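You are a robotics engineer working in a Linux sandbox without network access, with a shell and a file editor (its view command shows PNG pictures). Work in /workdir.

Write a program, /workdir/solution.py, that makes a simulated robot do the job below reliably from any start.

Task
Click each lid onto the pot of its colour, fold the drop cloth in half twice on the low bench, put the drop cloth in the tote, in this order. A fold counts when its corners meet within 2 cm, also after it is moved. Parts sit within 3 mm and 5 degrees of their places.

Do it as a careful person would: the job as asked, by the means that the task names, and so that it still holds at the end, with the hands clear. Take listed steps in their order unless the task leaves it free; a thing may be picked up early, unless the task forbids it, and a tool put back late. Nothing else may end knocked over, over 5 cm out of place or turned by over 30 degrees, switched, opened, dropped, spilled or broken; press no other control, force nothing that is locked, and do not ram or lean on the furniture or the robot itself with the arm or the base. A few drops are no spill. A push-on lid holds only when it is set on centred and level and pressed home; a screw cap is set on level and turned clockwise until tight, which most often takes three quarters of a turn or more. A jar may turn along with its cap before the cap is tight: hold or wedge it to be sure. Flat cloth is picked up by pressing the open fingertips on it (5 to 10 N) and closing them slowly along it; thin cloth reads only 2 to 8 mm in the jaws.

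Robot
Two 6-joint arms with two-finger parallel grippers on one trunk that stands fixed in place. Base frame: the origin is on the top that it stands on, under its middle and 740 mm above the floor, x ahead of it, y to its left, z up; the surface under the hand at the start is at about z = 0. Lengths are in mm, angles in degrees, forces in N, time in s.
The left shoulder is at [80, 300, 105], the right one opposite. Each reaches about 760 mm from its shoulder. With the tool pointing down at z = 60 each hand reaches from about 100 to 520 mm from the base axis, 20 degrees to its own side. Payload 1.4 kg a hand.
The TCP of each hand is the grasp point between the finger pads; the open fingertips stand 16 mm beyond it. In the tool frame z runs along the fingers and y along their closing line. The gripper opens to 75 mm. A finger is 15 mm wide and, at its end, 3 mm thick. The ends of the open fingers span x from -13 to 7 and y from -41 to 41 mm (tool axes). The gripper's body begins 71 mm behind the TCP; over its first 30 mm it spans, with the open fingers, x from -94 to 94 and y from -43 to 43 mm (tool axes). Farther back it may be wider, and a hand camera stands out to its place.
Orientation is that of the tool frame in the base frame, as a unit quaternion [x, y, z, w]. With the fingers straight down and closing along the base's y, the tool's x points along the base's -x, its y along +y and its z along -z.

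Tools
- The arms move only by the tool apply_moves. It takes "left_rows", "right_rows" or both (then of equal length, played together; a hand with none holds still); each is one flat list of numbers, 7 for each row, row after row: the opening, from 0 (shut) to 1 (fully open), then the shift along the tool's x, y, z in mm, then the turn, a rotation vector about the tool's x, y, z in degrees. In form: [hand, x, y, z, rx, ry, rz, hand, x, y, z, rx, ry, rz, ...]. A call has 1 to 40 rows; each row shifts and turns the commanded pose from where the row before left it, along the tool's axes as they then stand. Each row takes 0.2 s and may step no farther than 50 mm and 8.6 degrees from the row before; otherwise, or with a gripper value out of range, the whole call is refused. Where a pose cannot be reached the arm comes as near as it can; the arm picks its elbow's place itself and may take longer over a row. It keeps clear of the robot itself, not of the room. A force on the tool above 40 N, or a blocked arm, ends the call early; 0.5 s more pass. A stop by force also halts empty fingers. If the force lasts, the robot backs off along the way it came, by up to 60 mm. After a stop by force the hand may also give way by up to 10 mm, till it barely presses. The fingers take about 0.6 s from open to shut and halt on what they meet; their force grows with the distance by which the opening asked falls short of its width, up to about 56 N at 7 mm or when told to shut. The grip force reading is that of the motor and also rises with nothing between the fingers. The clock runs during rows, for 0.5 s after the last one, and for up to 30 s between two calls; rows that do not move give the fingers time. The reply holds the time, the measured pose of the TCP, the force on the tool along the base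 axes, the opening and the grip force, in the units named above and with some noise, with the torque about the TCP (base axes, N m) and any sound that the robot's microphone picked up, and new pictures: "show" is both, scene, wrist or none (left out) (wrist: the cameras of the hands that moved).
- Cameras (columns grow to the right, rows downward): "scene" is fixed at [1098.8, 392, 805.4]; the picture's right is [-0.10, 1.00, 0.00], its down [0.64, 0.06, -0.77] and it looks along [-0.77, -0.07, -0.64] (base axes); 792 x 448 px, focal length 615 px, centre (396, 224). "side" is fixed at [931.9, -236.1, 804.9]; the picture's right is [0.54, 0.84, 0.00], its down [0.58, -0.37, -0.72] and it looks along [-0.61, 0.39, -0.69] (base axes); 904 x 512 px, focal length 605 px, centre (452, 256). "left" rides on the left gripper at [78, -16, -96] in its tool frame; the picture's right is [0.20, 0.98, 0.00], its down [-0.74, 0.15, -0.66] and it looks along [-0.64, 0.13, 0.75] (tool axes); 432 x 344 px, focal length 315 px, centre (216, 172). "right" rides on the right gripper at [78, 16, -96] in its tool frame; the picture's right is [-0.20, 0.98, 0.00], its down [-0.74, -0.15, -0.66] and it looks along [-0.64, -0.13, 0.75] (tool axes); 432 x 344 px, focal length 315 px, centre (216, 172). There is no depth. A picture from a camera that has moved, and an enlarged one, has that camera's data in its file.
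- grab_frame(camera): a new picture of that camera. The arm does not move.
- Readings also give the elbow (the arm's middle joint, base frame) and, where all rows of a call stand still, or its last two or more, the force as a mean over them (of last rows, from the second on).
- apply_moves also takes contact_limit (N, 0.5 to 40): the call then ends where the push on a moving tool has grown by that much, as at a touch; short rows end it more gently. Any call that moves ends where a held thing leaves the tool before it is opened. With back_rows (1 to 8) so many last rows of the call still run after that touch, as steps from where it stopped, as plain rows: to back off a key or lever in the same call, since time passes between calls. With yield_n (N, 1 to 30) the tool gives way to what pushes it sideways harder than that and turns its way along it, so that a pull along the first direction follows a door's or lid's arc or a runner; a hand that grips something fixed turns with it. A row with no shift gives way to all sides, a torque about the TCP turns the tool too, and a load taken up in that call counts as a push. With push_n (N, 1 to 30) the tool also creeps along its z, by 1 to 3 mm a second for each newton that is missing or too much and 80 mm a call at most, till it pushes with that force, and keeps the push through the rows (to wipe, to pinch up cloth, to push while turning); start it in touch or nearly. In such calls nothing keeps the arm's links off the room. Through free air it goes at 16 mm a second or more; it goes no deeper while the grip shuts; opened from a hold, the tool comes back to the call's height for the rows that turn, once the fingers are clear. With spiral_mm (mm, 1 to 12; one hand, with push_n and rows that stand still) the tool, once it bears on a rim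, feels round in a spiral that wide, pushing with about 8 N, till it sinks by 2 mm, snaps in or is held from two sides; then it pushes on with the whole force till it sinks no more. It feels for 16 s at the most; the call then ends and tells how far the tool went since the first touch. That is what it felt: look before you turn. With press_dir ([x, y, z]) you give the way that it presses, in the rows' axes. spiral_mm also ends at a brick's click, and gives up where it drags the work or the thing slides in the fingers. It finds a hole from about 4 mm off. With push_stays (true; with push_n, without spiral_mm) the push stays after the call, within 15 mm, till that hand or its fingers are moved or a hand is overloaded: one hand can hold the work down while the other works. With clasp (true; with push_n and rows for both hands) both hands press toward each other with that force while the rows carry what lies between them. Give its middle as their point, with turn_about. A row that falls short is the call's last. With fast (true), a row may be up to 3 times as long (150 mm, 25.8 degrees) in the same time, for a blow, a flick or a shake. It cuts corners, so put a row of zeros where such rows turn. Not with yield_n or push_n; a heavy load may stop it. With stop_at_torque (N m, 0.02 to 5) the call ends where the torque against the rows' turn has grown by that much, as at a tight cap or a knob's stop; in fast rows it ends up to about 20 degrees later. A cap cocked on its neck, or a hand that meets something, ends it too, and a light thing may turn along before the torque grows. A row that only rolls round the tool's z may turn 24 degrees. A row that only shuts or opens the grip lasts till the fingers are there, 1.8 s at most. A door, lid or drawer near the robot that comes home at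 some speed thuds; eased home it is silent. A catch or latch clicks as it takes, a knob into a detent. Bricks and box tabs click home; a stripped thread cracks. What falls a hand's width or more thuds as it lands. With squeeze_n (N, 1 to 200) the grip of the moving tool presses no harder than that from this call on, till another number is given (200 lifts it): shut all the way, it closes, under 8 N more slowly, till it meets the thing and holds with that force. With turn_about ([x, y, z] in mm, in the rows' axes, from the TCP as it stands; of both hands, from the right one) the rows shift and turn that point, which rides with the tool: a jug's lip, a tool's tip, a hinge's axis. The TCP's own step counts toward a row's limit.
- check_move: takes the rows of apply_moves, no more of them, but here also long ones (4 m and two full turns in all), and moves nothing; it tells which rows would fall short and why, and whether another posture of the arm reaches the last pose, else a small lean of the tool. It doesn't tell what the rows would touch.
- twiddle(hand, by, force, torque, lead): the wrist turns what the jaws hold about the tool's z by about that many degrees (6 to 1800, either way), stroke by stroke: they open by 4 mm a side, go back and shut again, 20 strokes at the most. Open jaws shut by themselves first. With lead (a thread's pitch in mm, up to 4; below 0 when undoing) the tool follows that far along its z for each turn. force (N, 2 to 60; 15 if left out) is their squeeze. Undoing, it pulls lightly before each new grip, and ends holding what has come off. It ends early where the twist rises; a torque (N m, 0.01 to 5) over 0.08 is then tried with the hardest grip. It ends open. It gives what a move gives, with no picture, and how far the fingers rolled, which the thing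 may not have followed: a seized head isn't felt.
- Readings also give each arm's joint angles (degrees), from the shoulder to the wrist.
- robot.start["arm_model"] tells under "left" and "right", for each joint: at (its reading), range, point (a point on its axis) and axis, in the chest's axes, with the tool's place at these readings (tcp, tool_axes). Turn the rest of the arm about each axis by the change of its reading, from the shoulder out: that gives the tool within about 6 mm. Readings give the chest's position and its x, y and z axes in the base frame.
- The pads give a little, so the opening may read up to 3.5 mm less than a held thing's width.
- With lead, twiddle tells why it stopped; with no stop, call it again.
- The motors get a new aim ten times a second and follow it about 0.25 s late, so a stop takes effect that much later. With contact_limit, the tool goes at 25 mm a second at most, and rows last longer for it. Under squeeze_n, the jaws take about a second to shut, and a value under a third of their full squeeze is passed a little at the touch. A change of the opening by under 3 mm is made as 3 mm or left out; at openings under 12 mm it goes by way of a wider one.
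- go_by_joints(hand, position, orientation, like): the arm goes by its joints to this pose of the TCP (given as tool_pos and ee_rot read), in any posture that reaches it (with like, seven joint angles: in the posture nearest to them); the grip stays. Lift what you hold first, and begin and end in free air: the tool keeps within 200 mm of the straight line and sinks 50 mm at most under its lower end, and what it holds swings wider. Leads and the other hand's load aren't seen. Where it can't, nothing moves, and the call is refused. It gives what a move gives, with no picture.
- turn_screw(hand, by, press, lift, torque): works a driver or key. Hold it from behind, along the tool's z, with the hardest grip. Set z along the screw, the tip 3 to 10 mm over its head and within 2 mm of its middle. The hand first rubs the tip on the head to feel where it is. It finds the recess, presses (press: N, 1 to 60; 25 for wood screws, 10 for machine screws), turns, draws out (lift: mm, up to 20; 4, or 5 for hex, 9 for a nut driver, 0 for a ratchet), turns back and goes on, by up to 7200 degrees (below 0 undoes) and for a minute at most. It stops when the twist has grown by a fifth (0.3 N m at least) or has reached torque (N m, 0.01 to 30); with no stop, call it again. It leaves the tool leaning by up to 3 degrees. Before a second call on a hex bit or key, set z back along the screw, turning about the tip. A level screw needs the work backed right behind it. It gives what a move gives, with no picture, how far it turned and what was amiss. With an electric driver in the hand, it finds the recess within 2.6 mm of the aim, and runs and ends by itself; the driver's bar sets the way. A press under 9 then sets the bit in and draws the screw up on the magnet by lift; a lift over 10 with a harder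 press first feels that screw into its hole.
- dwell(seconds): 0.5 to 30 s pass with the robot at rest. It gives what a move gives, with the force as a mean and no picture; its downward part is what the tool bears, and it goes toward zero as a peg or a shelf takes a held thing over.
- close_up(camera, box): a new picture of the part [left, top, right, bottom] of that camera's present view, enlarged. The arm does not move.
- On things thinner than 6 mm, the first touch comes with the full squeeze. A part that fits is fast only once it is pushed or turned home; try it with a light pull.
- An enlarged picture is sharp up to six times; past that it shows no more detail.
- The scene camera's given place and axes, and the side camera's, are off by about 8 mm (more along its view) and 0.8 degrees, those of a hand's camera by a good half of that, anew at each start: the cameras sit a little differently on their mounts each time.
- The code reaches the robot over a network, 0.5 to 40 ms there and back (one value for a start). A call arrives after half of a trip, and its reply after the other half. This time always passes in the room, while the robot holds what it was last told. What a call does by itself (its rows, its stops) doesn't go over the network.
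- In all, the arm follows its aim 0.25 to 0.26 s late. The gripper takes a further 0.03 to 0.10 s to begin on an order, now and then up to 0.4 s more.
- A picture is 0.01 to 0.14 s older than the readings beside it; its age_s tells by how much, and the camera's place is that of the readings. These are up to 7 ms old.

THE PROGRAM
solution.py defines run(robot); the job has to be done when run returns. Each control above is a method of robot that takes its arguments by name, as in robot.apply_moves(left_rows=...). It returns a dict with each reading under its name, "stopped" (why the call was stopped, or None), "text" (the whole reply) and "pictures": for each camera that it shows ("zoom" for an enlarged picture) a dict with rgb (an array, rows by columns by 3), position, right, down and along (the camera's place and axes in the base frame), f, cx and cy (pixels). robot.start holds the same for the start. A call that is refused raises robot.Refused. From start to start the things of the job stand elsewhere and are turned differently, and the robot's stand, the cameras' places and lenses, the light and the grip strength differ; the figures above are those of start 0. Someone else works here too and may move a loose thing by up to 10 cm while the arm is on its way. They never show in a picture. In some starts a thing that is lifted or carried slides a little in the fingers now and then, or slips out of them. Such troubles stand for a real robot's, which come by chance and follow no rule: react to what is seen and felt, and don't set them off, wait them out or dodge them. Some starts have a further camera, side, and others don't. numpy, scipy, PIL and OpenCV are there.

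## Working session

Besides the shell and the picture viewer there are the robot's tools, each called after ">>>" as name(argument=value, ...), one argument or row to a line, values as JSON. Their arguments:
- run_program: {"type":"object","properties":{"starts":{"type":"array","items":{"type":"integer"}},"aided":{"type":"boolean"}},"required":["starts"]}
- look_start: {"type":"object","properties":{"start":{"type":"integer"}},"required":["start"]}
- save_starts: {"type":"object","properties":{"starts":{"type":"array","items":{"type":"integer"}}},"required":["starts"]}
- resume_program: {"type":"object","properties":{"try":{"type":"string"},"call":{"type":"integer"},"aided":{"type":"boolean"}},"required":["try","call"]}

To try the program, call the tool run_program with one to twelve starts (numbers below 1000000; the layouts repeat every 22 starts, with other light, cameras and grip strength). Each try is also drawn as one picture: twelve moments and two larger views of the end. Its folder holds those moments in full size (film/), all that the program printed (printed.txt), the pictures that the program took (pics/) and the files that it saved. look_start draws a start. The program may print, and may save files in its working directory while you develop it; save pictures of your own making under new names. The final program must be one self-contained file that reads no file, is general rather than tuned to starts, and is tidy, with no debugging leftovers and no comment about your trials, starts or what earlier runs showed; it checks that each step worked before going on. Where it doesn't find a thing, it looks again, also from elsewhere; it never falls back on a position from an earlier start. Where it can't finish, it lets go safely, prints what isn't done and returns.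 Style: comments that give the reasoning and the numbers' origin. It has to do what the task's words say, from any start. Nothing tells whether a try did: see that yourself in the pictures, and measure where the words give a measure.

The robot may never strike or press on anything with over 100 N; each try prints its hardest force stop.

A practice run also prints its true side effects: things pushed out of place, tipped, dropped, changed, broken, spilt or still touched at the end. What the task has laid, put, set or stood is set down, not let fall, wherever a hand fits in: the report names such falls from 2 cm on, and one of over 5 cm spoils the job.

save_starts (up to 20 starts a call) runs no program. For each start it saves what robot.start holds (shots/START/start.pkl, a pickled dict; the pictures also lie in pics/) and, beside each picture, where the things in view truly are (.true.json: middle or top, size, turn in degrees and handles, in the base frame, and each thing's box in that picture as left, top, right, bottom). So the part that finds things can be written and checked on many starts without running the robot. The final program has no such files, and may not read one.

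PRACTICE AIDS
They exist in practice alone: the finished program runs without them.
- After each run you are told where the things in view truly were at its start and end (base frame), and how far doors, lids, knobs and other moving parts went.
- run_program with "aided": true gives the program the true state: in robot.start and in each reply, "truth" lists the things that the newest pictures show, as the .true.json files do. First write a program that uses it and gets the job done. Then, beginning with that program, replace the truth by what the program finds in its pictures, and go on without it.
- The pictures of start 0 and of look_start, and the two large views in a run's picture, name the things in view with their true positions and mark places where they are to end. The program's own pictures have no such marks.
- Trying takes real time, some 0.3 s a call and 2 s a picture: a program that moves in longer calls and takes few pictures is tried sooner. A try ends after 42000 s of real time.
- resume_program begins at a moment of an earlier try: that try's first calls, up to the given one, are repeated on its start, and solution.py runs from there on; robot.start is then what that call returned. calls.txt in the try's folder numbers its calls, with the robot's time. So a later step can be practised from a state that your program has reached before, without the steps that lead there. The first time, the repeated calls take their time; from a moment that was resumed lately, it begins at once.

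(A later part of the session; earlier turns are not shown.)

```bash
cd /workdir; cat src/a_core.py src/b_motion.py | cut -c1-170
```

```text
import itertools
from contextlib import suppress
from functools import cached_property

import cv2
import numpy as np
from scipy.ndimage import binary_fill_holes, map_coordinates, maximum_filter1d
from scipy.spatial.transform import Rotation

# ----------------------------------------------------------------------------
# Geometry (mm and radians; base frame, the bench top is z = 0)
# ----------------------------------------------------------------------------

DEG = np.pi / 180
UP = np.array([0.0, 0.0, 1.0])
DOWN = np.diag([-1.0, 1.0, -1.0])  # tool axes: fingers down, closing along y


class Trouble(Exception):
    """A step has not worked; the text says why."""


# The errors of numpy and OpenCV tell that a search has come up empty.
SETBACKS = (Trouble, ValueError, IndexError, cv2.error)


def unit(v):
    v = np.asarray(v, float)
    return v / np.maximum(np.linalg.norm(v, axis=-1, keepdims=True), 1e-9)


def norm(v):
    return np.linalg.norm(v, axis=-1)


def turn(axis, angle):
    """Rotation matrices about coordinate axis 0, 1 or 2."""
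    angle = np.asarray(angle, float)
    i, j = (axis + 1) % 3, (axis + 2) % 3
    m = np.zeros(angle.shape + (3, 3))
    m[..., axis, axis] = 1
    m[..., i, i] = m[..., j, j] = np.cos(angle)
    m[..., j, i] = np.sin(angle)
    m[..., i, j] = -np.sin(angle)
    return m


def from_rotvec(v):
    return Rotation.from_rotvec(v).as_matrix()


def to_rotvec(m):
    return Rotation.from_matrix(m).as_rotvec()


def heading(v):
    v = np.asarray(v, float)
    return np.arctan2(v[..., 1], v[..., 0])


def along(angle):
    """Level unit vectors with these headings."""
    angle = np.asarray(angle, float)
    return np.stack([np.cos(angle), np.sin(angle), 0 * angle], -1)


def wrap(angle):
    return (angle + np.pi) % (2 * np.pi) - np.pi


def at_height(p, z):
    p = np.asarray(p, float)
    return np.stack([p[..., 0], p[..., 1], z + 0 * p[..., 0]], -1)


def tool_axes(yaw, lean=0.0, swing=0.0):
    """The hand turned by yaw about the vertical, its tips leant ahead about the
    closing line and swung sideways."""
    return turn(2, yaw) @ turn(1, -np.asarray(lean, float)) @ turn(0, swing) @ DOWN


def grid(*axes):
    return [a.ravel() for a in np.meshgrid(*axes, indexing="ij")]


def box_corners(centre, half):
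    signs = np.array(list(itertools.product((-1, 1), repeat=3)))
    return np.asarray(centre, float) + signs * half


class Unknown:
    """Numbers for the pictures to settle: what is expected, and how far off they may be."""

    def __init__(self, give, expected=0.0):
        self.give = np.array(give, float)
        self.expected = np.zeros(len(give)) + expected
        self.value = self.expected.copy()


class View:
    """A picture with its pinhole camera; axes has the rows right, down, along."""

    def __init__(self, picture):
        self.rgb = picture["rgb"]
        self.size = np.array(self.rgb.shape[1::-1])
        self.f = picture["f"]
        self.centre = np.array([picture["cx"], picture["cy"]]) - 0.5
        u, _, v = np.linalg.svd([picture["right"], picture["down"], picture["along"]])
        self.told = np.array(picture["position"], float), u @ v
        self.place, self.axes = self.told

    def pixel(self, points):
        q = (np.asarray(points, float) - self.place) @ self.axes.T
        return self.centre + self.f * q[..., :2] / np.maximum(q[..., 2:], 1.0)

    def ray(self, pixels):
        xy = (np.asarray(pixels, float) - self.centre) / self.f
        return unit(np.concatenate([xy, np.ones_like(xy[..., :1])], -1) @ self.axes)

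    def on_level(self, pixels, z):
        d = self.ray(pixels)
        return self.place + d * ((z - self.place[2]) / np.minimum(d[..., 2], -1e-3))[..., None]

    def shows(self, points, border=2):
        u = self.pixel(points)
        return np.all((u > border) & (u < self.size - 1 - border), -1)

    def box_round(self, points):
        """Left, top, right and bottom of the part of the picture that shows these points, or None."""
        pixels = self.pixel(points)
        low, high = np.maximum(pixels.min(0), 0), np.minimum(pixels.max(0), self.size)
        return [int(v) for v in (*low, *high)] if np.all(high - low >= 20) else None

    def sample(self, image, points):
        """The image's values at these places in the room, 0 outside the picture."""
        u = self.pixel(points)
        return map_coordinates(image, [u[..., 1], u[..., 0]], order=1)

    def mm_per_pixel(self, point):
        return norm(point - self.place) / self.f


# ----------------------------------------------------------------------------
# One arm: kinematics, the error of its readings, its bulk
# ----------------------------------------------------------------------------

# Link sizes from robot.start["arm_model"]. The six angles are base yaw, shoulder,
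# elbow, wrist pitch, wrist swing and roll, all 0 with the upper arm upright and
# the fingers down.
SHOULDER_OUT, UPPER_ARM, FOREARM, WRIST_DROP = 20.0, 264.0, np.array([245.0, 0, 60]), 74.0
WRIST_TO_TCP = np.array([44.0, 0, 166.3])
TIP = np.array([3.0, 0, 16])  # middle of the fingers' ends, tool axes
JAW = 75.0
# Joint springs in N mm per radian, from motor torque over lag when pressing.
STIFFNESS = np.array([80.0, 80, 80, 10, 10, 10]) * 1000
BACKLASH = 0.25 * DEG  # of the base joint, behind its encoder
USUAL_POSTURE = np.array([0, 22, -10, -12, 0, 0]) * DEG


class Arm:
    def __init__(self, name, reply):
        self.name = name
        self.side = 1 if name == "left" else -1
        yaw = sorted([148 * self.side, -173 * self.side])
        # The elbow is kept 19 degrees short of straight, where the arm is singular.
        self.low = np.array([yaw[0], -88, -57, -178, -88, -118]) * DEG
        self.high = np.array([yaw[1], 118, 85, -2, 88, 118]) * DEG
        # Found by the survey: joint offsets (6), their slopes over the angle (6), the shift (3)
        # and turn (3) of the camera on its mount, and the TCP's error in the usual posture (3).
        # That error is small however large the offsets are, so they shift the base against it.
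        self.errors = Unknown(np.repeat([3 * DEG, 0.7 * DEG, 5, 0.5 * DEG, 5], [6, 6, 3, 3, 3]))
        self.lever = np.zeros((3, 6))
        self.lever = self.jacobian(USUAL_POSTURE, self.forward(USUAL_POSTURE)[0])
        self.blur = 6.0  # how far the fingers may be from where its camera expects them
        self.local = np.zeros(6)  # what the latest close look adds to the error model
        self.slack = 0.0
        self.read(reply)
        self.aim = self.reading.copy()  # what the motors are told
        self.lead = np.zeros(6)  # the part of the aim that only overcomes friction
        self.push = np.zeros(3)  # the force with which the fingertips are to press on the work
        self.wound = np.zeros(6)  # the part of the aim that does so
        self.grip = min(self.opening / JAW, 1.0)
        self.wish = DOWN  # the tool's axes while it carries cloth, as far as the joints allow
        self.hold = None  # how it holds the cloth
        self.dropped = self.base  # where it last let go of the cloth

    @property
    def drift(self):
        return self.errors.value[18:] - self.lever @ self.errors.value[:6]

    @property
    def base(self):
        return self.drift + [60, 300 * self.side, 105]

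    def read(self, reply):
        place = reply[self.name + "_tool_pos"] + self.drift
        axes = Rotation.from_quat(reply[self.name + "_ee_rot"]).as_matrix()
        self.reading = self.inverse(place, axes, clip=True)
        self.opening = reply[self.name + "_opening"]
        self.squeeze = reply[self.name + "_gripper_force"]

    def chain(self, q):
        """Points on the six joints and the TCP, the joints' axes, and the tool's axes."""
        q = np.asarray(q, float)
        r1 = turn(2, q[..., 0])
        r2 = r1 @ turn(1, q[..., 1])
        r3 = r2 @ turn(1, q[..., 2])
        r4 = r3 @ turn(1, q[..., 3])
        r5 = r4 @ turn(0, q[..., 4])
        tool = r5 @ turn(2, q[..., 5]) @ DOWN
        base = self.base
        shoulder = base + SHOULDER_OUT * r1[..., 0]
        elbow = shoulder + UPPER_ARM * r2[..., 2]
        pitch = elbow + r3 @ FOREARM
        wrist = pitch - WRIST_DROP * r4[..., 2]
        points = [base + 0 * wrist, shoulder, elbow, pitch, wrist, wrist,
                  wrist + tool @ WRIST_TO_TCP]
        axes = [r1[..., 2], r1[..., 1], r1[..., 1], r1[..., 1], r4[..., 0], r5[..., 2]]
        return np.stack(points, -2), np.stack(axes, -2), tool

    def forward(self, q):
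        points, _, tool = self.chain(q)
        return points[..., 6, :], tool

    def inverse(self, place, tool, clip=False):
        """Joint angles, elbow up, for TCP poses; NaN where the arm is too short."""
        wrist = place - tool @ WRIST_TO_TCP - self.base
        yaw = heading(wrist)
        m = turn(2, -yaw) @ tool @ DOWN
        pitch = np.arctan2(m[..., 0, 2], m[..., 2, 2])
        out = norm(wrist[..., :2]) - SHOULDER_OUT + WRIST_DROP * np.sin(pitch)
        up = wrist[..., 2] + WRIST_DROP * np.cos(pitch)
        fore = norm(FOREARM)
        cos = (out ** 2 + up ** 2 - UPPER_ARM ** 2 - fore ** 2) / (2 * UPPER_ARM * fore)
        bend = np.arccos(np.clip(cos, -1, 1))
        if not clip:
            bend = np.where(np.abs(cos) > 1, np.nan, bend)
        shoulder = np.arctan2(out, up) - np.arctan2(fore * np.sin(bend),
                                                    UPPER_ARM + fore * np.cos(bend))
        elbow = bend - np.arctan2(FOREARM[0], FOREARM[2])
        return np.stack([yaw, shoulder, elbow, pitch - shoulder - elbow,
                         np.arcsin(np.clip(-m[..., 1, 2], -1, 1)),
                         np.arctan2(m[..., 1, 0], m[..., 1, 1])], -1)

    def for_tip(self, tip, tool):
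        return self.inverse(tip - tool @ TIP, tool)

    def true_angles(self, reading):
        offset, slope = self.errors.value[:12].reshape(2, 6)
        return reading + offset + slope * (reading - USUAL_POSTURE)

    def read_angles(self, q):
        offset, slope = self.errors.value[:12].reshape(2, 6)
        return (q - self.local - offset + slope * USUAL_POSTURE) / (1 + slope)

    @property
    def q(self):
        """Where the links truly are."""
        return self.true_angles(self.reading) + self.local - [self.slack, 0, 0, 0, 0, 0]

    @property
    def pose(self):
        return self.forward(self.q)

    @property
    def tip(self):
        place, tool = self.pose
        return place + tool @ TIP

    def ends(self, margin):
        """The lowest and the highest true angles that leave the joints this margin."""
        return self.true_angles(self.low + margin), self.true_angles(self.high - margin)

    def room_in_joints(self, q):
        """The least angle to a joint's end; negative where q is out of reach."""
        reading = self.read_angles(q)
        room = np.minimum(reading - self.low, self.high - reading).min(-1)
        return np.where(np.isnan(room), -1.0, room)

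    def friction(self, q):
        """How far each joint trails a slow aim. Measured by moving to and fro: the
        shoulder's share grows with the arm's reach, as its load does."""
        reach = norm((self.chain(q)[0][..., 3, :] - self.base)[..., :2])
        trail = np.zeros(np.shape(q)) + [0.2, 0, 0.8, 0.8, 0.9, 0.8]
        trail[..., 1] = np.clip(reach / 500 + 0.3, 0.5, 1.4)
        return trail * DEG

    def jacobian(self, q, point):
        points, axes, _ = self.chain(q)
        return np.cross(axes, point - points[:6]).T

    def winding(self, q):
        """How far the joints' springs must be wound in these postures to give the push."""
        points, axes, tool = self.chain(q)
        levers = points[..., 6:, :] + (tool @ TIP)[..., None, :] - points[..., :6, :]
        return np.cross(axes, levers) @ self.push / STIFFNESS

    def hand_bulk(self, opening):
        """Spheres (x, y, z, radius; tool axes) that fill fingers, body and camera."""
        spheres = [(78, -16 * self.side, -100, 17), (40, -8 * self.side, -110, 10),
                   (-44, 0, -105, 34), (-44, 0, -150, 34)]
        for sign in (-1, 1):
            # A finger is a wedge: (z, its two edges in x, its thickness).
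            for z, back, front, thick in ((14.5, 0, 5, 3), (6, -6, 5, 5), (-4, -13, 4, 7),
                                          (-18, -23, 2, 11), (-35, -36, -2, 18),
                                          (-55, -62, -8, 26)):
                for x in (back, front):
                    spheres.append((x, sign * (opening + thick) / 2, z, thick / 2))
            spheres += [(x, sign * y, -80, 13) for x in (-80, -45, -10)
                        for y in (20, max(40, opening / 2 + 22))]
        return np.array(spheres, float)

    def bulk(self, q, opening=None):
        """Centres and radii of spheres that fill the arm; the links' come first."""
        points, axes, tool = self.chain(q)
        shoulder, elbow, pitch, wrist = (points[..., i, :] for i in (1, 2, 3, 4))
        links = [shoulder + (elbow - shoulder) * t for t in (0, 0.25, 0.5, 0.75, 1)]
        links += [elbow + (pitch - elbow) * t for t in (0.25, 0.5, 0.75, 1)]
        links += [wrist, wrist + 50 * axes[..., 4, :]]
        hand = self.hand_bulk(self.grip * JAW if opening is None else opening)
        placed = points[..., 6:, :] + hand[:, :3] @ np.swapaxes(tool, -1, -2)
        radii = np.r_[50, 40, 40, 42, 52, 45, 42, 42, 48, 36, 36, hand[:, 3]]
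        return np.concatenate([np.stack(links, -2), placed], -2), radii


LINK_SPHERES = 11
# The spheres of Arm.bulk in convex groups: links, the hand's body, then the two fingers.
ARM_PARTS = [np.r_[0:5], np.r_[4:9], np.r_[8:11], np.r_[9:11, 13:15, 27:33, 45:51],
             np.r_[11:13], np.r_[15:27], np.r_[33:45]]



# ----------------------------------------------------------------------------
# Moving the arms
# ----------------------------------------------------------------------------

ROW_SHIFT, ROW_TURN = 49.0, 8.4 * DEG  # just under what apply_moves allows


def joint_line(q0, q1):
    steps = int(np.abs(q1 - q0).max() / (1.5 * DEG)) + 2
    return np.linspace(q0, q1, steps)


def pose_line(pose0, pose1, steps=None):
    """Places and tool axes on the straight way between two poses."""
    (p0, r0), (p1, r1) = pose0, pose1
    rotvec = to_rotvec(r0.T @ r1)
    steps = steps or int(max(norm(p1 - p0) / 5, norm(rotvec) / (1.5 * DEG))) + 2
    t = np.linspace(0, 1, steps)[:, None]
    return p0 + (p1 - p0) * t, r0 @ from_rotvec(rotvec * t)


def box_distance(points, centre, yaw, half):
    local = np.abs((points - centre) @ turn(2, yaw)) - half
    return norm(np.maximum(local, 0)) + np.minimum(local.max(-1), 0)


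def post_distance(points, centre, radius, top):
    """Distance to an upright cylinder that stands on the bench."""
    out = norm(points[..., :2] - centre[:2]) - radius
    up = points[..., 2] - top
    return np.hypot(np.maximum(out, 0), np.maximum(up, 0)) + np.minimum(np.maximum(out, up), 0)


class Mover:
    """Plays paths of true joint angles, and knows what the arms may run into."""

    def __init__(self, robot):
        self.robot = robot
        self.reply = robot.start
        self.left, self.right = Arm("left", robot.start), Arm("right", robot.start)
        self.arms = (self.left, self.right)
        self.things = []  # each has a method distance(points)
        self.sounds = ""
        self.stop = None  # why the last move was cut short

    def other(self, arm):
        return self.right if arm is self.left else self.left

    # -- clearance ------------------------------------------------------------

    def clearance(self, arm, q, opening=None, ignore=(), touch=0.0):
        """The arm's least gap to the things, the bench and the robot's fixed parts. The
        fingertips' gap to the bench counts as wider by touch."""
        q = np.nan_to_num(q)
        centres, radii = arm.bulk(q, opening)
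        gap = centres[..., 2] + touch * (radii < 6)
        for thing in self.things:
            if thing not in ignore:
                gap = np.minimum(gap, thing.distance(centres))
        # The trunk is a post on a foot. A higher bench with bottles stands behind it. The
        # radii include the 25 mm or so by which check_move keeps off the robot's own parts.
        origin = np.zeros(3)
        gap = np.minimum(gap, post_distance(centres, origin, 85, 115))
        gap = np.minimum(gap, post_distance(centres, origin, 50, 1500))
        gap = np.minimum(gap, centres[..., 0] + 140)
        gap = np.minimum(gap, post_distance(centres, self.other(arm).base, 75, 170))
        own = post_distance(centres[..., LINK_SPHERES:, :], arm.base, 78, 170)
        upper = norm(centres[..., LINK_SPHERES:, None, :] - centres[..., None, 1:4, :])
        own = np.minimum(own, upper.min(-1) - 62)
        # The two spheres at the shoulder never leave the arm's own foot.
        return np.minimum((gap - radii)[..., 2:].min(-1), (own - radii[LINK_SPHERES:]).min(-1))

    def gap_between(self, arm, q, q_other=None):
        """The least gap between this arm at q and the other one."""
        other = self.other(arm)
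        a, ra = arm.bulk(np.nan_to_num(q))
        b, rb = other.bulk(other.q if q_other is None else np.nan_to_num(q_other))
        keep = (ra > 8) | (ra < 2)  # the fingers' middles add nothing here
        d = norm(a[..., keep, None, :] - b[..., None, keep, :]) - ra[keep, None] - rb[keep]
        return d.min((-1, -2)) - 30  # the robot refuses to bring its arms nearer

    def is_free(self, arm, q, gap=15.0, **options):
        q = np.asarray(q)
        free = np.atleast_1d(arm.room_in_joints(q) > 2.5 * DEG)
        q = np.atleast_2d(q)
        if free.any():
            free[free] = self.clearance(arm, q[free], **options) > gap
        if free.any():
            free[free] = self.gap_between(arm, q[free]) > 15
        return free

    # -- playing rows ---------------------------------------------------------

    def send(self, aims, grips=None, **options):
        """Takes each arm's aims, one a row. False if the robot stopped on the way."""
        count = len(next(iter(aims.values())))
        poses = {arm: arm.forward(np.vstack([arm.aim, aims[arm]])) for arm in aims}
        rows = {arm: [] for arm in aims}
        stride = 3 if options.get("fast") else 1
        for k in range(count):
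            steps = {arm: (p[k + 1] - p[k], to_rotvec(r[k].T @ r[k + 1]))
                     for arm, (p, r) in poses.items()}
            parts = int(max(max(norm(shift) / ROW_SHIFT, norm(rotvec) / ROW_TURN)
                            for shift, rotvec in steps.values()) / stride) + 1
            for arm, (shift, rotvec) in steps.items():
                if grips and arm in grips:
                    arm.grip = float(np.clip(grips[arm][k], 0, 1))
                for i in range(parts):
                    axes = poses[arm][1][k] @ from_rotvec(rotvec * i / parts)
                    rows[arm].append([arm.grip, *(shift @ axes / parts), *(rotvec / parts / DEG)])
        for first in range(0, len(next(iter(rows.values()))), 40):
            try:
                self.take(self.robot.apply_moves(**options, **{
                    arm.name + "_rows": np.round(rows[arm][first:first + 40], 4).ravel().tolist()
                    for arm in rows}))
                short = "out of reach" in self.reply["text"]
                self.stop = self.reply["stopped"] or ("out of reach" if short else None)
            except self.robot.Refused as refusal:
                self.stop = str(refusal)
                note('refused', refusal)
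            if self.stop:
                for arm in aims:
                    self.reset_aim(arm)
                return False
        for arm in aims:
            arm.aim = np.array(aims[arm][-1])
        return True

    def reset_aim(self, arm):
        """After a stop the robot's own aim is unknown. Going to where the hand is sets it."""
        try:
            self.take(self.robot.go_by_joints(
                hand=arm.name, position=self.reply[arm.name + "_tool_pos"],
                orientation=self.reply[arm.name + "_ee_rot"]))
        except self.robot.Refused:
            pass
        arm.aim, arm.lead = arm.reading.copy(), np.zeros(6)
        arm.push, arm.wound = np.zeros(3), np.zeros(6)

    def take(self, reply):
        self.reply = reply
        self.sounds += " ".join(line for line in reply["text"].split("\n") if "heard" in line)
        for arm in self.arms:
            arm.read(reply)

    def follow(self, paths, speed=180.0, rest=0, ease=(2, 3)):
        """Plays paths of true joint angles (of equal length) together, at this speed of
        the TCP in mm/s, easing in and out over so many rows."""
        cost = 0
        for arm, path in paths.items():
            if arm.room_in_joints(path).min() < min(arm.room_in_joints(arm.q), 0) - 0.5 * DEG:
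                raise Trouble(f"the {arm.name} arm cannot reach")
            place, tool = arm.forward(path)
            angle = norm(to_rotvec(np.swapaxes(tool[:-1], 1, 2) @ tool[1:]))
            angle = np.maximum(angle, np.abs(np.diff(path, axis=0)).max(1) / 1.5)
            cost = np.maximum(cost, np.maximum(norm(np.diff(place, axis=0)) / (0.2 * speed),
                                               angle / (DEG * np.clip(speed / 25, 3, 7.5))))
        cost = np.r_[0, np.cumsum(cost + 1e-9)]
        rows = np.arange(1, int(cost[-1] + sum(ease) / 2) + 1)
        pace = np.minimum(1, np.minimum(rows / ease[0], rows[::-1] / ease[1]))
        marks = np.cumsum(pace) / pace.sum() * cost[-1]
        marks = np.r_[marks, [marks[-1]] * rest]
        return self.send({arm: self.aims_for(arm, np.stack([np.interp(marks, cost, j) for j in path.T], 1))
                          for arm, path in paths.items()})

    @staticmethod
    def aims_for(arm, path):
        """The motors' aims for these true joint angles. Each joint's leads by its friction."""
        wanted = arm.read_angles(path)
        trail = arm.friction(wanted)
        trail[:, 0] += BACKLASH
        now = arm.reading - [arm.slack, 0, 0, 0, 0, 0]
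        # What friction and pressing do not explain of the present lag is sag; it holds nearby.
        sag = np.clip(arm.aim - arm.reading - arm.lead - arm.wound, -1.5 * DEG, 1.5 * DEG)
        leads = []
        for step, most in zip(np.diff(np.vstack([now, wanted]), axis=0), trail):
            # The lead builds up over the first half degree of a joint's travel.
            arm.lead = np.clip(arm.lead + 4 * step, -most, most)
            arm.slack = np.clip(arm.slack + 4 * step[0], -BACKLASH, BACKLASH)
            leads.append(arm.lead)
        fade = np.exp(-norm(wanted - now) / (40 * DEG))[:, None]
        arm.wound = arm.winding(path[-1])
        return np.clip(wanted + leads + sag * fade + arm.winding(path), arm.low, arm.high)

    def wait(self, arm, rows=2):
        return self.send({arm: [arm.aim] * rows})

    def set_jaws(self, openings, rows=1):
        """Brings the jaws of these arms to these widths in so many rows."""
        grips = {arm: np.linspace(arm.grip, width / JAW, rows + 1)[1:]
                 for arm, width in openings.items()}
        return self.send({arm: [arm.aim] * rows for arm in openings}, grips)

    def straight(self, arm, place, tool=None, speed=120.0, rest=0):
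        pose = arm.pose
        line = pose_line(pose, (place, pose[1] if tool is None else tool))
        return self.follow({arm: arm.inverse(*line)}, speed, rest)

    def nudge(self, arm, shift):
        """A small, exact shift of the fingertips by the three big joints. A joint that turns
        back must first wind its spring through the friction; that is done in parts, so that
        it does not overshoot."""
        step = np.linalg.solve(arm.jacobian(arm.q, arm.tip)[:, :3], shift)
        step[np.abs(step) < 0.04 * DEG] = 0
        way, most = np.sign(step), arm.friction(arm.q)[:3] + [BACKLASH, 0, 0]
        wound = way * arm.lead[:3] / most
        lead = np.where(way == 0, arm.lead[:3], way * most * np.clip(wound + 0.25, 0.25, 1))
        start, before = arm.aim, arm.reading
        aim = start + np.r_[0.9 * step + lead - arm.lead[:3], 0, 0, 0]
        played = self.send({arm: [start + (aim - start) * t for t in (0.5, 0.85, 1, 1)]})
        moved = (arm.reading - before)[:3]
        slack = np.clip(arm.slack + moved[0], -BACKLASH, BACKLASH)
        moved[0] -= slack - arm.slack
        arm.slack = slack
        arm.lead[:3] = np.where(way * moved > 0.05 * DEG, way * most,
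                                np.clip(lead + 0.9 * step, -most, most))
        return played

    def settle(self, arm, tip, tolerance=1.5, tries=4):
        for _ in range(tries):
            error = tip - arm.tip
            pushing = norm(self.reply[arm.name + "_force"]) > 12
            if norm(error) < tolerance or pushing or not self.nudge(arm, error):
                break

    def bear(self, arm, force, rows=3):
        """Winds the joints' springs so that the fingertips push with just this force. A
        plain shift of the soft arm into the work would also drag it sideways."""
        rest, arm.push = arm.aim - arm.wound, force
        arm.wound = arm.winding(arm.q)
        return self.send({arm: np.linspace(arm.aim, rest + arm.wound, rows + 1)[1:]})

    # -- free travel ----------------------------------------------------------

    def route(self, arm, goal):
        """A clear path to the goal: the straight one in the joints, or over postures
        with the hand raised and drawn in."""
        start = arm.q

        def wide_enough(gaps, way):
            """25 mm, or near an end of the way as much as is there."""
            ends = np.minimum(gaps[0] + 0.1 * way, max(gaps[-1], 4) + 0.1 * (way[-1] - way))
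            return np.all(gaps > np.minimum(25, ends - 4))

        def raised(q, shoulder, elbow):
            pitch = min(-8 * DEG, q[1:4].sum() - (shoulder + elbow) * DEG)
            return np.r_[q[0], shoulder * DEG, elbow * DEG, pitch, 0.5 * q[4], q[5]]

        def lifted(q, by):
            return q - np.array([0, by, by, -by / 2, 0, 0]) * DEG

        options = [[]]
        for by in (6, 12, 20):
            options += [[lifted((start + goal) / 2, by)], [lifted(start, by), lifted(goal, by)]]
        for posture in ((0, -15), (-20, 0), (-35, 15)):
            high = [raised(start, *posture), raised(goal, *posture)]
            options += [high, [lifted(start, 8), *high, lifted(goal, 8)]]
        for vias in options:
            stops = [start, *(np.clip(via, *arm.ends(6 * DEG)) for via in vias), goal]
            path = np.vstack([joint_line(a, b) for a, b in zip(stops, stops[1:])])
            way = np.r_[0, np.cumsum(norm(np.diff(arm.forward(path)[0], axis=0)))]
            if (wide_enough(self.clearance(arm, path), way)
                    and wide_enough(self.gap_between(arm, path), way)):
                return path
        return None

    def travel(self, arm, goal, speed=240.0, rest=0):
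        for _ in range(2):
            path = self.route(arm, goal)
            if path is None:
                raise Trouble(f"no clear way for the {arm.name} arm")
            if self.follow({arm: path}, speed, rest):
                return
        raise Trouble(f"the {arm.name} arm was stopped: {self.stop}")
```

```bash
cd /workdir; cat src/f_hands.py src/g_chart.py | cut -c1-170
```

```text
# ----------------------------------------------------------------------------
# Handling cloth: where the fingertips go matters, the hand's attitude less
# ----------------------------------------------------------------------------

def posture(arm, tip, wish, seed, rounds=4):
    """Joint angles near the seed that bring the fingertips there, with the tool's axes as
    near to the wish as the joints' ranges let them be."""
    q = seed.copy()
    low, high = arm.ends(9 * DEG)
    high[2] = 45 * DEG  # bent further, the elbow brings the hand too near the arm's foot
    for _ in range(rounds):
        points, axes, tool = arm.chain(q)
        at = points[6] + tool @ TIP
        excess = np.clip(q, low, high) - q
        # Weights in mm per radian: attitude, joint ends, size of the step.
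        slopes = np.vstack([np.cross(axes, at - points[:6]).T, 8 * axes.T,
                            np.diag(40.0 * (excess != 0)), 6 * np.eye(6)])
        misfit = np.r_[tip - at, 8 * to_rotvec(wish @ tool.T), 40 * excess, np.zeros(6)]
        step = np.linalg.lstsq(slopes, misfit, rcond=None)[0]
        q += step / max(1, np.abs(step).max() / (4 * DEG))
    return q


def through(stops, count):
    """So many points on each leg of the way through these stops."""
    return np.vstack([np.linspace(a, b, count + 1)[1:] for a, b in zip(stops, stops[1:])])


def blend(start, end, shares):
    """Tool axes so far on the way from start to end."""
    return start @ from_rotvec(to_rotvec(start.swapaxes(-1, -2) @ end) * np.clip(shares, 0, 1)[:, None])


def yaw_of(tool):
    """The yaw of tool_axes."""
    return heading(tool[..., 1]) - np.pi / 2


def shortfall(value, wanted, least):
    """A cost that grows as a value falls below what is wanted; endless below the least."""
    return np.where(value < least, np.inf, np.maximum(wanted - value, 0))


class Layer:
    """Cloth that lies anywhere on the bench up to this height."""

    def __init__(self, height):
        self.height = height

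    def distance(self, points):
        return points[..., 2] - self.height


class Drape:
    """Cloth that hangs from a hand."""

    def __init__(self, tip):
        self.tip = tip

    def distance(self, points):
        return post_distance(points, self.tip, 45, self.tip[2] - 20)


class Hands(LidFitter):
    stowed = False  # whether the cloth lies in the tote

    # -- planning -------------------------------------------------------------

    def from_front(self, points):
        """How far these places lie from the bench's front edge, 230 mm beyond the board's middle."""
        return self.board_pose[0][0] + 230 - points[..., 0]

    def from_tote(self, points):
        return box_distance(points, self.tote.place, heading(self.tote.axes[:, 0]), np.r_[Tote.HALF, 999])

    def room(self, points, overhang=0.0):
        """How far these places lie from all that stands on the bench, and from its front edge."""
        if self.stowed:
            return -self.from_tote(points) - Tote.WALL
        # The board is 310 by 170 mm. What stands on it keeps 15 mm from its edge.
        middle, yaw = self.board_pose
        above, points = points[..., 2] > 25, at_height(points, 0)
        gaps = [box_distance(points, middle, yaw, [155, 85, 999]) + 15 * above,
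                self.from_tote(points), self.from_front(points) + overhang, points[..., 0] + 60,
                norm(points) - 60]
        gaps += [box_distance(points, at_height(arm.base, 0), 0, [45, 105, 999])
                 for arm in self.arms]
        gaps += [norm(points - at_height(lid.place, 0)) - Lid.RADIUS for lid in self.lids.values()]
        return np.min(gaps, 0)

    def room_for_fingers(self, places, tools, opening):
        return np.minimum(*(self.room(places + side * (opening / 2 + 4) * tools[..., 1])
                            for side in (-1, 1)))

    @staticmethod
    def bulge(arm, tools, way, opening):
        """How far the hand stands out beyond its fingertips in this direction."""
        spheres = arm.hand_bulk(opening)
        return ((unit(way)[..., None, :] @ tools)[..., 0, :] @ (spheres[:, :3] - TIP).T
                + spheres[:, 3]).max(-1)

    def strain_aloft(self, arm, tips):
        """The cost of holding the fingertips at these places (N, 3) in the air."""
        leans = np.arange(0, 121, 12)
        tools = tool_axes(heading(tips - arm.base)[:, None] + 0 * leans, leans * DEG)
        q = arm.for_tip(tips[:, None], tools)
        cost = shortfall(arm.room_in_joints(q) / DEG, 20, 8) / 2 + leans / 60
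        q = q[np.arange(len(q)), cost.argmin(1)]
        return (cost.min(1) + shortfall(self.clearance(arm, q, 0), 45, 15) / 10
                + shortfall(norm((tips - arm.base)[:, :2]), 270, 205) / 20
                + np.where(tips[:, 2] < 95, shortfall(self.from_tote(tips), 60, 25) / 8, 0))

    def strain_at_bench(self, arm, places, yaws, spread=30, both_ways=False, opening=50,
                        fence=None, alone=False):
        """For each place the cost and the tool axes of the easiest way to touch it, facing
        within so many degrees of its yaw (or, both ways, of the opposite one). A fence is the
        way from there to where the other hand will be."""
        places, yaws = np.atleast_2d(places), np.atleast_1d(yaws)
        single = len(places) == 1
        off, back, lean = grid(np.arange(-spread, spread + 1, 5 if single else 15),
                               np.arange(1 + both_ways), np.arange(-20, 46, 5 if single else 10))
        tools = tool_axes(yaws[:, None] + (off + 180 * back) * DEG, lean * DEG + 0 * yaws[:, None])
        q = np.array([arm.for_tip(places[:, None] + up * UP, tools) for up in (0, 45)])
        cost = shortfall(arm.room_in_joints(q).min(0) / DEG, 14, 4)
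        cost += np.abs(lean - 8) / 8 + np.abs(off) / 5 + 4 * back
        cost += shortfall(self.room_for_fingers(places[:, None], tools, opening), 25, 10) / 3
        if fence is not None:
            fence = np.atleast_2d(fence)[:, None]
            cost += shortfall(norm(fence) / 2 - self.bulge(arm, tools, fence, opening), 32, 20) / 2
        rows, best = np.arange(len(places))[:, None], np.argsort(cost)[:, :150 if single else 5]
        q, cost = q[:, rows, best], cost[rows, best]
        cost += shortfall(self.clearance(arm, q[0], opening, touch=30), 25, 4) / 3
        if single and not alone:
            cost += shortfall(self.gap_between(arm, q).min(0), 35, 8) / 3
        return cost.min(1), tools[rows[:, 0], best[rows[:, 0], cost.argmin(1)]]

    def plan_touch(self, arm, place, yaw, **options):
        cost, tools = self.strain_at_bench(arm, place, yaw, **options)
        if np.isinf(cost[0]):
            raise Trouble(f"the cloth lies out of the {arm.name} hand's reach")
        return tools[0]

    # -- moving ---------------------------------------------------------------

    def tip_path(self, arm, tips, wish=None):
        """A joint path along these fingertip places. The attitude goes over to a new wish,
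        and as the hand rises to fingers that point outward, which reach highest."""
        # The wrist cannot hold the hand up right in front of its own foot.
        out = (tips - arm.base) * [1, 1, 0]
        tips = tips + unit(out) * np.maximum(np.minimum(215, 120 + tips[:, 2] / 2) - norm(out), 0)[:, None]
        old, arm.wish = arm.wish, arm.wish if wish is None else wish
        lows = pose_line((UP, old), (UP, arm.wish), len(tips) + 1)[1][1:]
        # Rolled so, the jaws lie flat in the plane of the hanging cloth.
        roll = -70 * DEG * np.sin(arm.hold.yaw) if arm.hold else 0.0
        highs = tool_axes(heading(tips - arm.base), 70 * DEG + 0 * tips[:, 2]) @ turn(2, roll)
        axes = blend(lows, highs, (tips[:, 2] - 130) / 380)
        path = [arm.q]
        for tip, wanted in zip(tips, blend(arm.pose[1], axes, np.arange(1, len(tips) + 1) / 20)):
            path.append(posture(arm, tip, wanted, path[-1]))
        place, tool = arm.forward(np.array(path[1:]))
        if norm(place + tool @ TIP - tips).max() > 40:
            raise Trouble(f"the {arm.name} arm cannot reach")

    def carry(self, ways, wishes=None, speed=150.0, rest=0, ease=(2, 3)):
        """Moves these arms' fingertips together through their stops."""
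        paths = {arm: self.tip_path(arm, through([arm.tip, *stops], max(4, 48 // len(stops))),
                                    (wishes or {}).get(arm)) for arm, stops in ways.items()}
        arm = next(iter(paths))
        note('carry', {a.name: ways[a][-1] for a in ways}, 'gap', self.gap_between(arm, paths[arm], paths.get(self.other(arm))).min(), 'clear', [int(self.clearance(a, pat
        if not self.follow(paths, speed, rest, ease):
            raise Trouble(f"the cloth was not carried through: {self.stop}")

    def among(self, cloth, move):
        """Makes a free move that also keeps off the cloth."""
        things, self.things = self.things, self.things + cloth
        try:
            return move()
        finally:
            self.things = things

    def look_at(self, arm, target, yaw, cloth, distance=270):
        """A picture of a place from about that far, as steep as can be, facing about this way;
        None if the camera cannot get there."""
        off, lean, far = grid(np.arange(-90, 91, 15), np.arange(-25, 46, 10),
                              np.arange(220, 461, 40))
        tools, mount = tool_axes(yaw + off * DEG, lean * DEG), self.mounts[arm]
        sight = tools @ (mount.ray(mount.size * [0.5, 0.28]) @ mount.tool)
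        q = arm.inverse(target - far[:, None] * sight - tools @ mount.mount[0], tools)
        cost = np.abs(off) / 12 + np.abs(far - distance) / 30 + 12 * (1 + sight[:, 2])
        cost += shortfall(arm.room_in_joints(q) / DEG, 12, 4)
        # Pots and tote, 62 mm high, should not stand in the line of sight.
        cost += shortfall(self.room(target + 62 * sight / sight[:, 2:]), 45, -np.inf) / 6

        def go():
            free = np.flatnonzero(self.is_free(arm, q, 20))
            for k in free[np.argsort(cost[free])][:8]:
                path = self.route(arm, q[k])
                if path is not None and self.follow({arm: path}, 260):
                    return self.hand_shot(arm)
            return None

        return self.among(cloth, go)

    def press_on(self, arm, place, tool, force):
        """From just above: presses the fingertips on the cloth. False if one stands on a thing."""
        self.straight(arm, place + 7 * UP - tool @ TIP, tool, speed=50, rest=1)
        self.settle(arm, place + 6 * UP, 3, 3)
        self.dip(arm, arm.tip[2] - place[2])
        self.bear(arm, -force * UP)
        arm.wish = tool
        note('pressed', arm.tip - place, self.reply[arm.name + '_force'], 'level', np.arcsin(arm.pose[1][2, 1]) / DEG)
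        # The joints' friction adds up to 7 N to what the press reads.
        if self.reply[arm.name + "_force"][2] > force + 11:
            self.bear(arm, 0 * UP, 2)
            return False
        return True

    def sweep_finger(self, arm, sweep):
        """Narrows the jaws while the hand moves along, so that one fingertip stays where it is
        and the other goes about this way. The jaws follow only steps of over 3 mm."""
        place, tool = arm.pose
        line = at_height(tool[:, 1], 0) * np.sign(tool[:, 1] @ sweep)
        steps = norm(sweep) * np.r_[np.linspace(0, 1, int(norm(sweep) / 3.4) + 1)[1:], 1, 1]
        aims = self.aims_for(arm, arm.inverse(place + np.outer(steps, line) / 2, tool))
        self.send({arm: aims}, {arm: (arm.opening - steps) / JAW})

    def shut_on_cloth(self, arm, force, sweep):
        if sweep.any():
            self.sweep_finger(arm, sweep)
        # Under squeeze_n the jaws shut slowly, and then keep squeezing as the cloth gives.
        # Rows that stand quite still would each wait for the fingers.
        stir = np.outer(np.arange(8) % 2, np.eye(6)[5]) * 0.3 * DEG
        if not self.send({arm: arm.aim + stir}, {arm: np.zeros(8)}, squeeze_n=50):
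            self.bear(arm, -force * UP)
            self.send({arm: [arm.aim] * 2}, squeeze_n=50)
        self.bear(arm, 0 * UP, 2)
        note('shut', arm.tip, arm.opening, arm.squeeze)
        return arm.opening >= 0.6  # empty jaws read 0, a single layer about 1.5 mm


# ----------------------------------------------------------------------------
# Seeing the cloth on the bench
# ----------------------------------------------------------------------------

HEM = 9.0  # a dark stitch line runs this far inside each edge


class Corner:
    """A corner of the cloth's outline; inward is the heading of its bisector. So much of each
    edge as blunt tells is missing next to the apex, where the tip is tucked under."""

    def __init__(self, place, inward, blunt=0.0):
        self.place, self.inward, self.blunt = at_height(place, 1.0), inward, blunt
        self.angle = 90 * DEG
        self.straight = 0.0  # the share of the worse edge that lies on a line
        self.hems = np.zeros(2)  # how dark the stitch lines are, right and left
        self.top = None  # in a stack, the way from the apex to the top layer's

    def edge(self, side):
        """The way along the right (-1) or left (1) edge, and the way out over it."""
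        way = self.inward + side * self.angle / 2
        return along(way), along(way + side * np.pi / 2)

    @property
    def gap(self):
        return np.inf if self.top is None else norm(self.top)

    @property
    def square(self):
        return abs(self.angle - 90 * DEG) < 14 * DEG and self.straight > 0.6

    @property
    def hemmed(self):
        """Only a true corner that lies about flat shows the stitch line along both edges."""
        return self.hems.min() > 0.013

    @property
    def flat(self):
        return self.hemmed and 55 < self.angle / DEG < 117 and self.straight > 0.25

    @property
    def likely(self):
        """Worth a closer look; from afar the stitches are faint."""
        return self.flat or self.square and (self.hems.min() > 0.005 or self.hems.max() > 0.02)

    def __repr__(self):
        return '%s(%s in %.0f angle %.0f straight %.2f hems %s)' % ('Blunt' if self.blunt else 'Corner', self.place[:2], self.inward / DEG, self.angle / DEG, self.straigh


class Chart:
    """A square of the bench as seen from above, drawn from one picture."""

    def __init__(self, shot, centre, half, room, step=1.0, z=1.0, on_blue=False):
        self.shot, self.step = shot, step
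        count = len(np.arange(-half, half + 1, step))
        self.places = square_round(centre, half, step, z).reshape(count, count, 3)
        # Things up to the pots' and the tote's height may stand in the line of sight.
        way = shot.place - self.places
        self.seen = shot.sees(self.places)
        for up in (0, 30, 62):
            self.seen &= room(self.places + way * up / way[..., 2:]) > 4
        blur = max(0.6, 0.5 * step / shot.mm_per_pixel(centre))
        rgb = cv2.GaussianBlur(shot.rgb.astype(np.float32), (0, 0), blur)
        red, self.light, blue = (np.log(shot.sample(rgb[..., c], self.places) + 6) for c in range(3))
        # Cloth that faces up is about 0.25 paler than the wood. The weight of red is the one
        # at which the warm sun and its shadows cancel.
        self.pale = blue - 0.75 * red
        self.pale -= self.level_of_wood()
        if on_blue:
            self.pale = 0.25 * (1 - shot.sample(shot.scores["blue"], self.places))
        self.cloth = np.clip((self.pale - 0.05) / 0.12, 0, 1) * self.seen

    def level_of_wood(self):
        """A plane through the commonest low values; sheen and lens shade tilt it."""
        if self.seen.sum() < 200:
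            return 0.0
        offsets = (self.places - self.places.mean((0, 1)))[..., :2] / 100
        terms = np.dstack([offsets, np.ones(self.seen.shape)])
        level = np.percentile(self.pale[self.seen], 30)
        for _ in range(5):
            wood = self.seen & (np.abs(self.pale - level) < 0.08)
            a = terms[wood]
            level = terms @ np.linalg.solve(a.T @ a + np.diag([0.03, 0.03, 1e-6]) * (len(a) + 1),
                                            a.T @ self.pale[wood])
        return level

    def at(self, image, points):
        index = (np.asarray(points) - self.places[0, 0]) / self.step
        return map_coordinates(image, [index[..., 0], index[..., 1]], float, order=1)

    def corner_fits(self, places, headings, lengths):
        """How well right angles at these places, facing these ways, part cloth from wood. An
        edge counts as far as both its sides are in view; 12 mm of it give a fit of 0.7."""
        fits = []
        for way in headings:
            sides = []
            for side in (-1, 1):
                ahead, out = Corner(UP, way).edge(side)
                edge = places[:, None] + lengths[:, None] * ahead
                inner, outer = edge - 3.5 * out, edge + 4 * out
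                seen = self.at(self.seen, inner) * self.at(self.seen, outer)
                steps = (self.at(self.cloth, inner) - self.at(self.cloth, outer)) * seen
                beyond = places[:, None] + np.arange(-9, 4, 4)[:, None] * ahead + 4 * out
                sides.append(steps.sum(1) / (seen.sum(1) + 1.2) - 0.3 * self.at(self.cloth, beyond).mean(1))
            fits.append(np.minimum(*sides))
        return np.array(fits)

    def stack(self, expected, reach):
        """The outline's corner where several layers lie on each other, or None."""
        places = square_round(expected.place, reach, max(1.5, reach / 35), 1.0)
        headings = expected.inward + np.arange(-21, 22, 3) * DEG
        fits = self.corner_fits(places, headings, np.arange(7, 56, 4))
        way, k = np.nonzero(fits > fits.max() - 0.06)
        close = norm(places[k] - places[fits.max(0).argmax()]) < 12
        corner = Corner(places[k[close]].mean(0), headings[way[close]].mean())
        corner.hems = np.array([self.stitches(corner, side) for side in (-1, 1)])
        note('stack', fits.max(), corner, 'expected', expected.place)
        return corner if fits.max() > 0.5 else None

    def top_corner(self, outline):
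        """The way from a stack's apex to its top layer's corner, or None if that is turned over
        or far off. Of all the dark lines there, its two stitch lines are the innermost."""
        steps = np.arange(0, 95, 0.5)
        right, left = (Corner(UP, outline.inward).edge(side)[0] for side in (-1, 1))
        apart = max(2.0, 2.2 * self.shot.mm_per_pixel(outline.place))
        fits = []
        for ahead, across in ((right, left), (left, right)):
            points = outline.place + steps[:, None, None] * ahead + steps[:, None] * across
            middle, *sides = (self.at(self.light, points + k * apart * across) for k in (0, -1, 1))
            dark = np.clip((np.minimum(*sides) - middle) / 0.03 - 0.3, 0, 1) * self.at(self.seen, points)
            # How well a wavy line runs on from each place, over the next 20 mm or so.
            fit = np.zeros_like(dark)
            for k in range(len(steps) - 2, -1, -1):
                fit[k] = 0.975 * maximum_filter1d(fit[k + 1], 1 + k % 2 * 2) + 0.025 * dark[k]
            fits.append(fit)
        fit = np.minimum(fits[0], fits[1].T)
        peaks = (fit >= cv2.dilate(fit, np.ones((13, 13)))) & (fit > 0.46)
        note('top fit', fit.max(), fit[peaks] * 100)
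        if not peaks.any():
            return None
        return (steps[max(np.argwhere(peaks), key=sum)] - HEM) @ [right, left]

    def best_fits(self, apexes, headings, blunt):
        """The four best corners with their apex in this mask."""
        every = max(1, round((2 + blunt / 20) / self.step))
        places = self.places[::every, ::every][apexes[::every, ::every]]
        fits = self.corner_fits(places, headings, blunt + np.arange(7, 40, 4))
        found = []
        while fits.size and fits.max() > 0.45 and len(found) < 4:
            way, k = np.unravel_index(fits.argmax(), fits.shape)
            found.append(self.refine(Corner(places[k], headings[way], blunt)))
            fits[:, norm(places - places[k]) < 22] = 0
        return found

    def corners(self, near, reach, inward, spread):
        """The corners within reach of a place that face about this way, the best first."""
        cloth = (self.cloth > 0.5).astype(np.uint8)
        rim = cv2.morphologyEx(cloth, cv2.MORPH_GRADIENT, np.ones((5, 5), np.uint8)) > 0
        outside = np.minimum(cv2.distanceTransform(1 - cloth, cv2.DIST_L2, 3), 99) * self.step
        within = self.seen & (norm((self.places - near)[..., :2]) < reach)
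        headings = inward + np.arange(-spread, spread + DEG, 8 * DEG)
        found = self.best_fits(within & rim, headings, 0)
        for corner in self.best_fits(within & (outside > 4) & (outside < 24), headings, 22):
            corner.place += (self.at(outside, corner.place[None]) - 3) * along(corner.inward)
            if corner.flat and corner.square and all(norm(corner.place - other.place) > 25
                                                     for other in found if other.flat):
                found.append(corner)
        return sorted(found, key=lambda c: (c.flat, c.square), reverse=True)

    def refine(self, corner):
        """Lays the corner's two edges on the steepest steps from cloth to wood."""
        lengths = corner.blunt + np.arange(5, 46, 1.5)
        for reach in (6, 3):
            steps = np.arange(-reach - 2, reach + 2.1, 0.5)
            lines, shares = [], []
            for side in (-1, 1):
                ahead, out = corner.edge(side)
                points = corner.place + lengths[:, None, None] * ahead + steps[:, None] * out
                pale = self.at(self.pale, points)
                drop = pale[:, :-6] - pale[:, 6:]
                found = steps[3:-3][drop.argmax(1)]
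                seen = self.at(self.seen, points).min(1) > 0.9
                sharp = seen & (drop.max(1) > 0.06)
                weights, line = sharp.astype(float), np.zeros(2)
                terms = np.c_[np.ones(len(lengths)), lengths / 25]
                for _ in range(4):
                    weighted = terms.T * weights
                    line = np.linalg.solve(weighted @ terms + 0.02 * np.eye(2), weighted @ found)
                    weights = sharp / (1 + (found - terms @ line) ** 2)
                shares.append((weights > 0.35).sum() / max(seen.sum(), 14))
                lines.append((corner.place + line[0] * out, unit(ahead + line[1] / 25 * out)))
            (a, right), (b, left) = lines
            shift = np.linalg.solve(np.c_[right[:2], -left[:2]], (b - a)[:2])[0]
            corner.place, corner.inward = a + shift * right, heading(right + left)
            corner.angle, corner.straight = np.arccos(right @ left), min(shares)
        corner.hems = np.array([self.stitches(corner, side) for side in (-1, 1)])
        return corner

    def stitches(self, corner, side):
        """How much darker than its two sides the best wavy line just inside an edge is."""
        ahead, out = corner.edge(side)
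        points = (corner.place + (0.7 * corner.blunt + np.arange(13, 47, 1.5))[:, None, None] * ahead
                  - (HEM + np.arange(-5, 6.1, 0.5))[:, None] * out)
        apart = max(2.0, 2.2 * self.shot.mm_per_pixel(corner.place)) * out
        middle, *sides = (self.at(self.light, points + k * apart) for k in (0, -1, 1))
        seen = self.at(self.seen, points).min(1) > 0.9
        # Clipped, so that a short, dark crease does not pass for a line.
        sums = np.zeros(points.shape[1])
        for darkness in np.clip(np.minimum(*sides) - middle, -0.02, 0.03)[seen]:
            sums = darkness + maximum_filter1d(sums, 3)
        return sums.max() / max(seen.sum(), 12)

    def disc(self, radius):
        return cv2.getStructuringElement(cv2.MORPH_ELLIPSE, (2 * round(radius / self.step) + 1,) * 2)

    def silhouette(self):
        """Where crumpled cloth hides the wood, and where that can be told. Its shaded sides
        are not pale, but sharp edges enclose them. The wood's grain runs along y."""
        smooth = cv2.GaussianBlur(self.pale, (0, 0), 1.5 / self.step)
        slope_x, slope_y = np.gradient(smooth, self.step)
        slope = np.hypot(0.5 * slope_x, slope_y)
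        sure = cv2.erode(self.seen.astype(np.uint8), self.disc(5)) > 0
        grain = np.median(slope[sure]) if sure.any() else 0
        mask = sure & ((slope > max(0.012, 5 * grain)) | (smooth > 0.13))
        mask = cv2.morphologyEx(mask.astype(np.uint8), cv2.MORPH_CLOSE, self.disc(6))
        mask = cv2.erode(binary_fill_holes(mask).astype(np.uint8), self.disc(2))
        return cv2.morphologyEx(mask, cv2.MORPH_OPEN, self.disc(4)), sure


def cloth_places(charts):
    """The largest patch that most of these charts show as cloth. What stands high above the
    bench falls on other places in each view, and is voted out."""
    masks, sure = np.array([chart.silhouette() for chart in charts]).swapaxes(0, 1)
    cloth = (masks & sure).sum(0) > 0.6 * sure.sum(0)
    labels = cv2.connectedComponents(cv2.dilate(cloth.astype(np.uint8), charts[0].disc(8)))[1]
    largest = np.bincount(labels[cloth], minlength=1).argmax()
    return charts[0].places[cloth & (labels == largest)]
```

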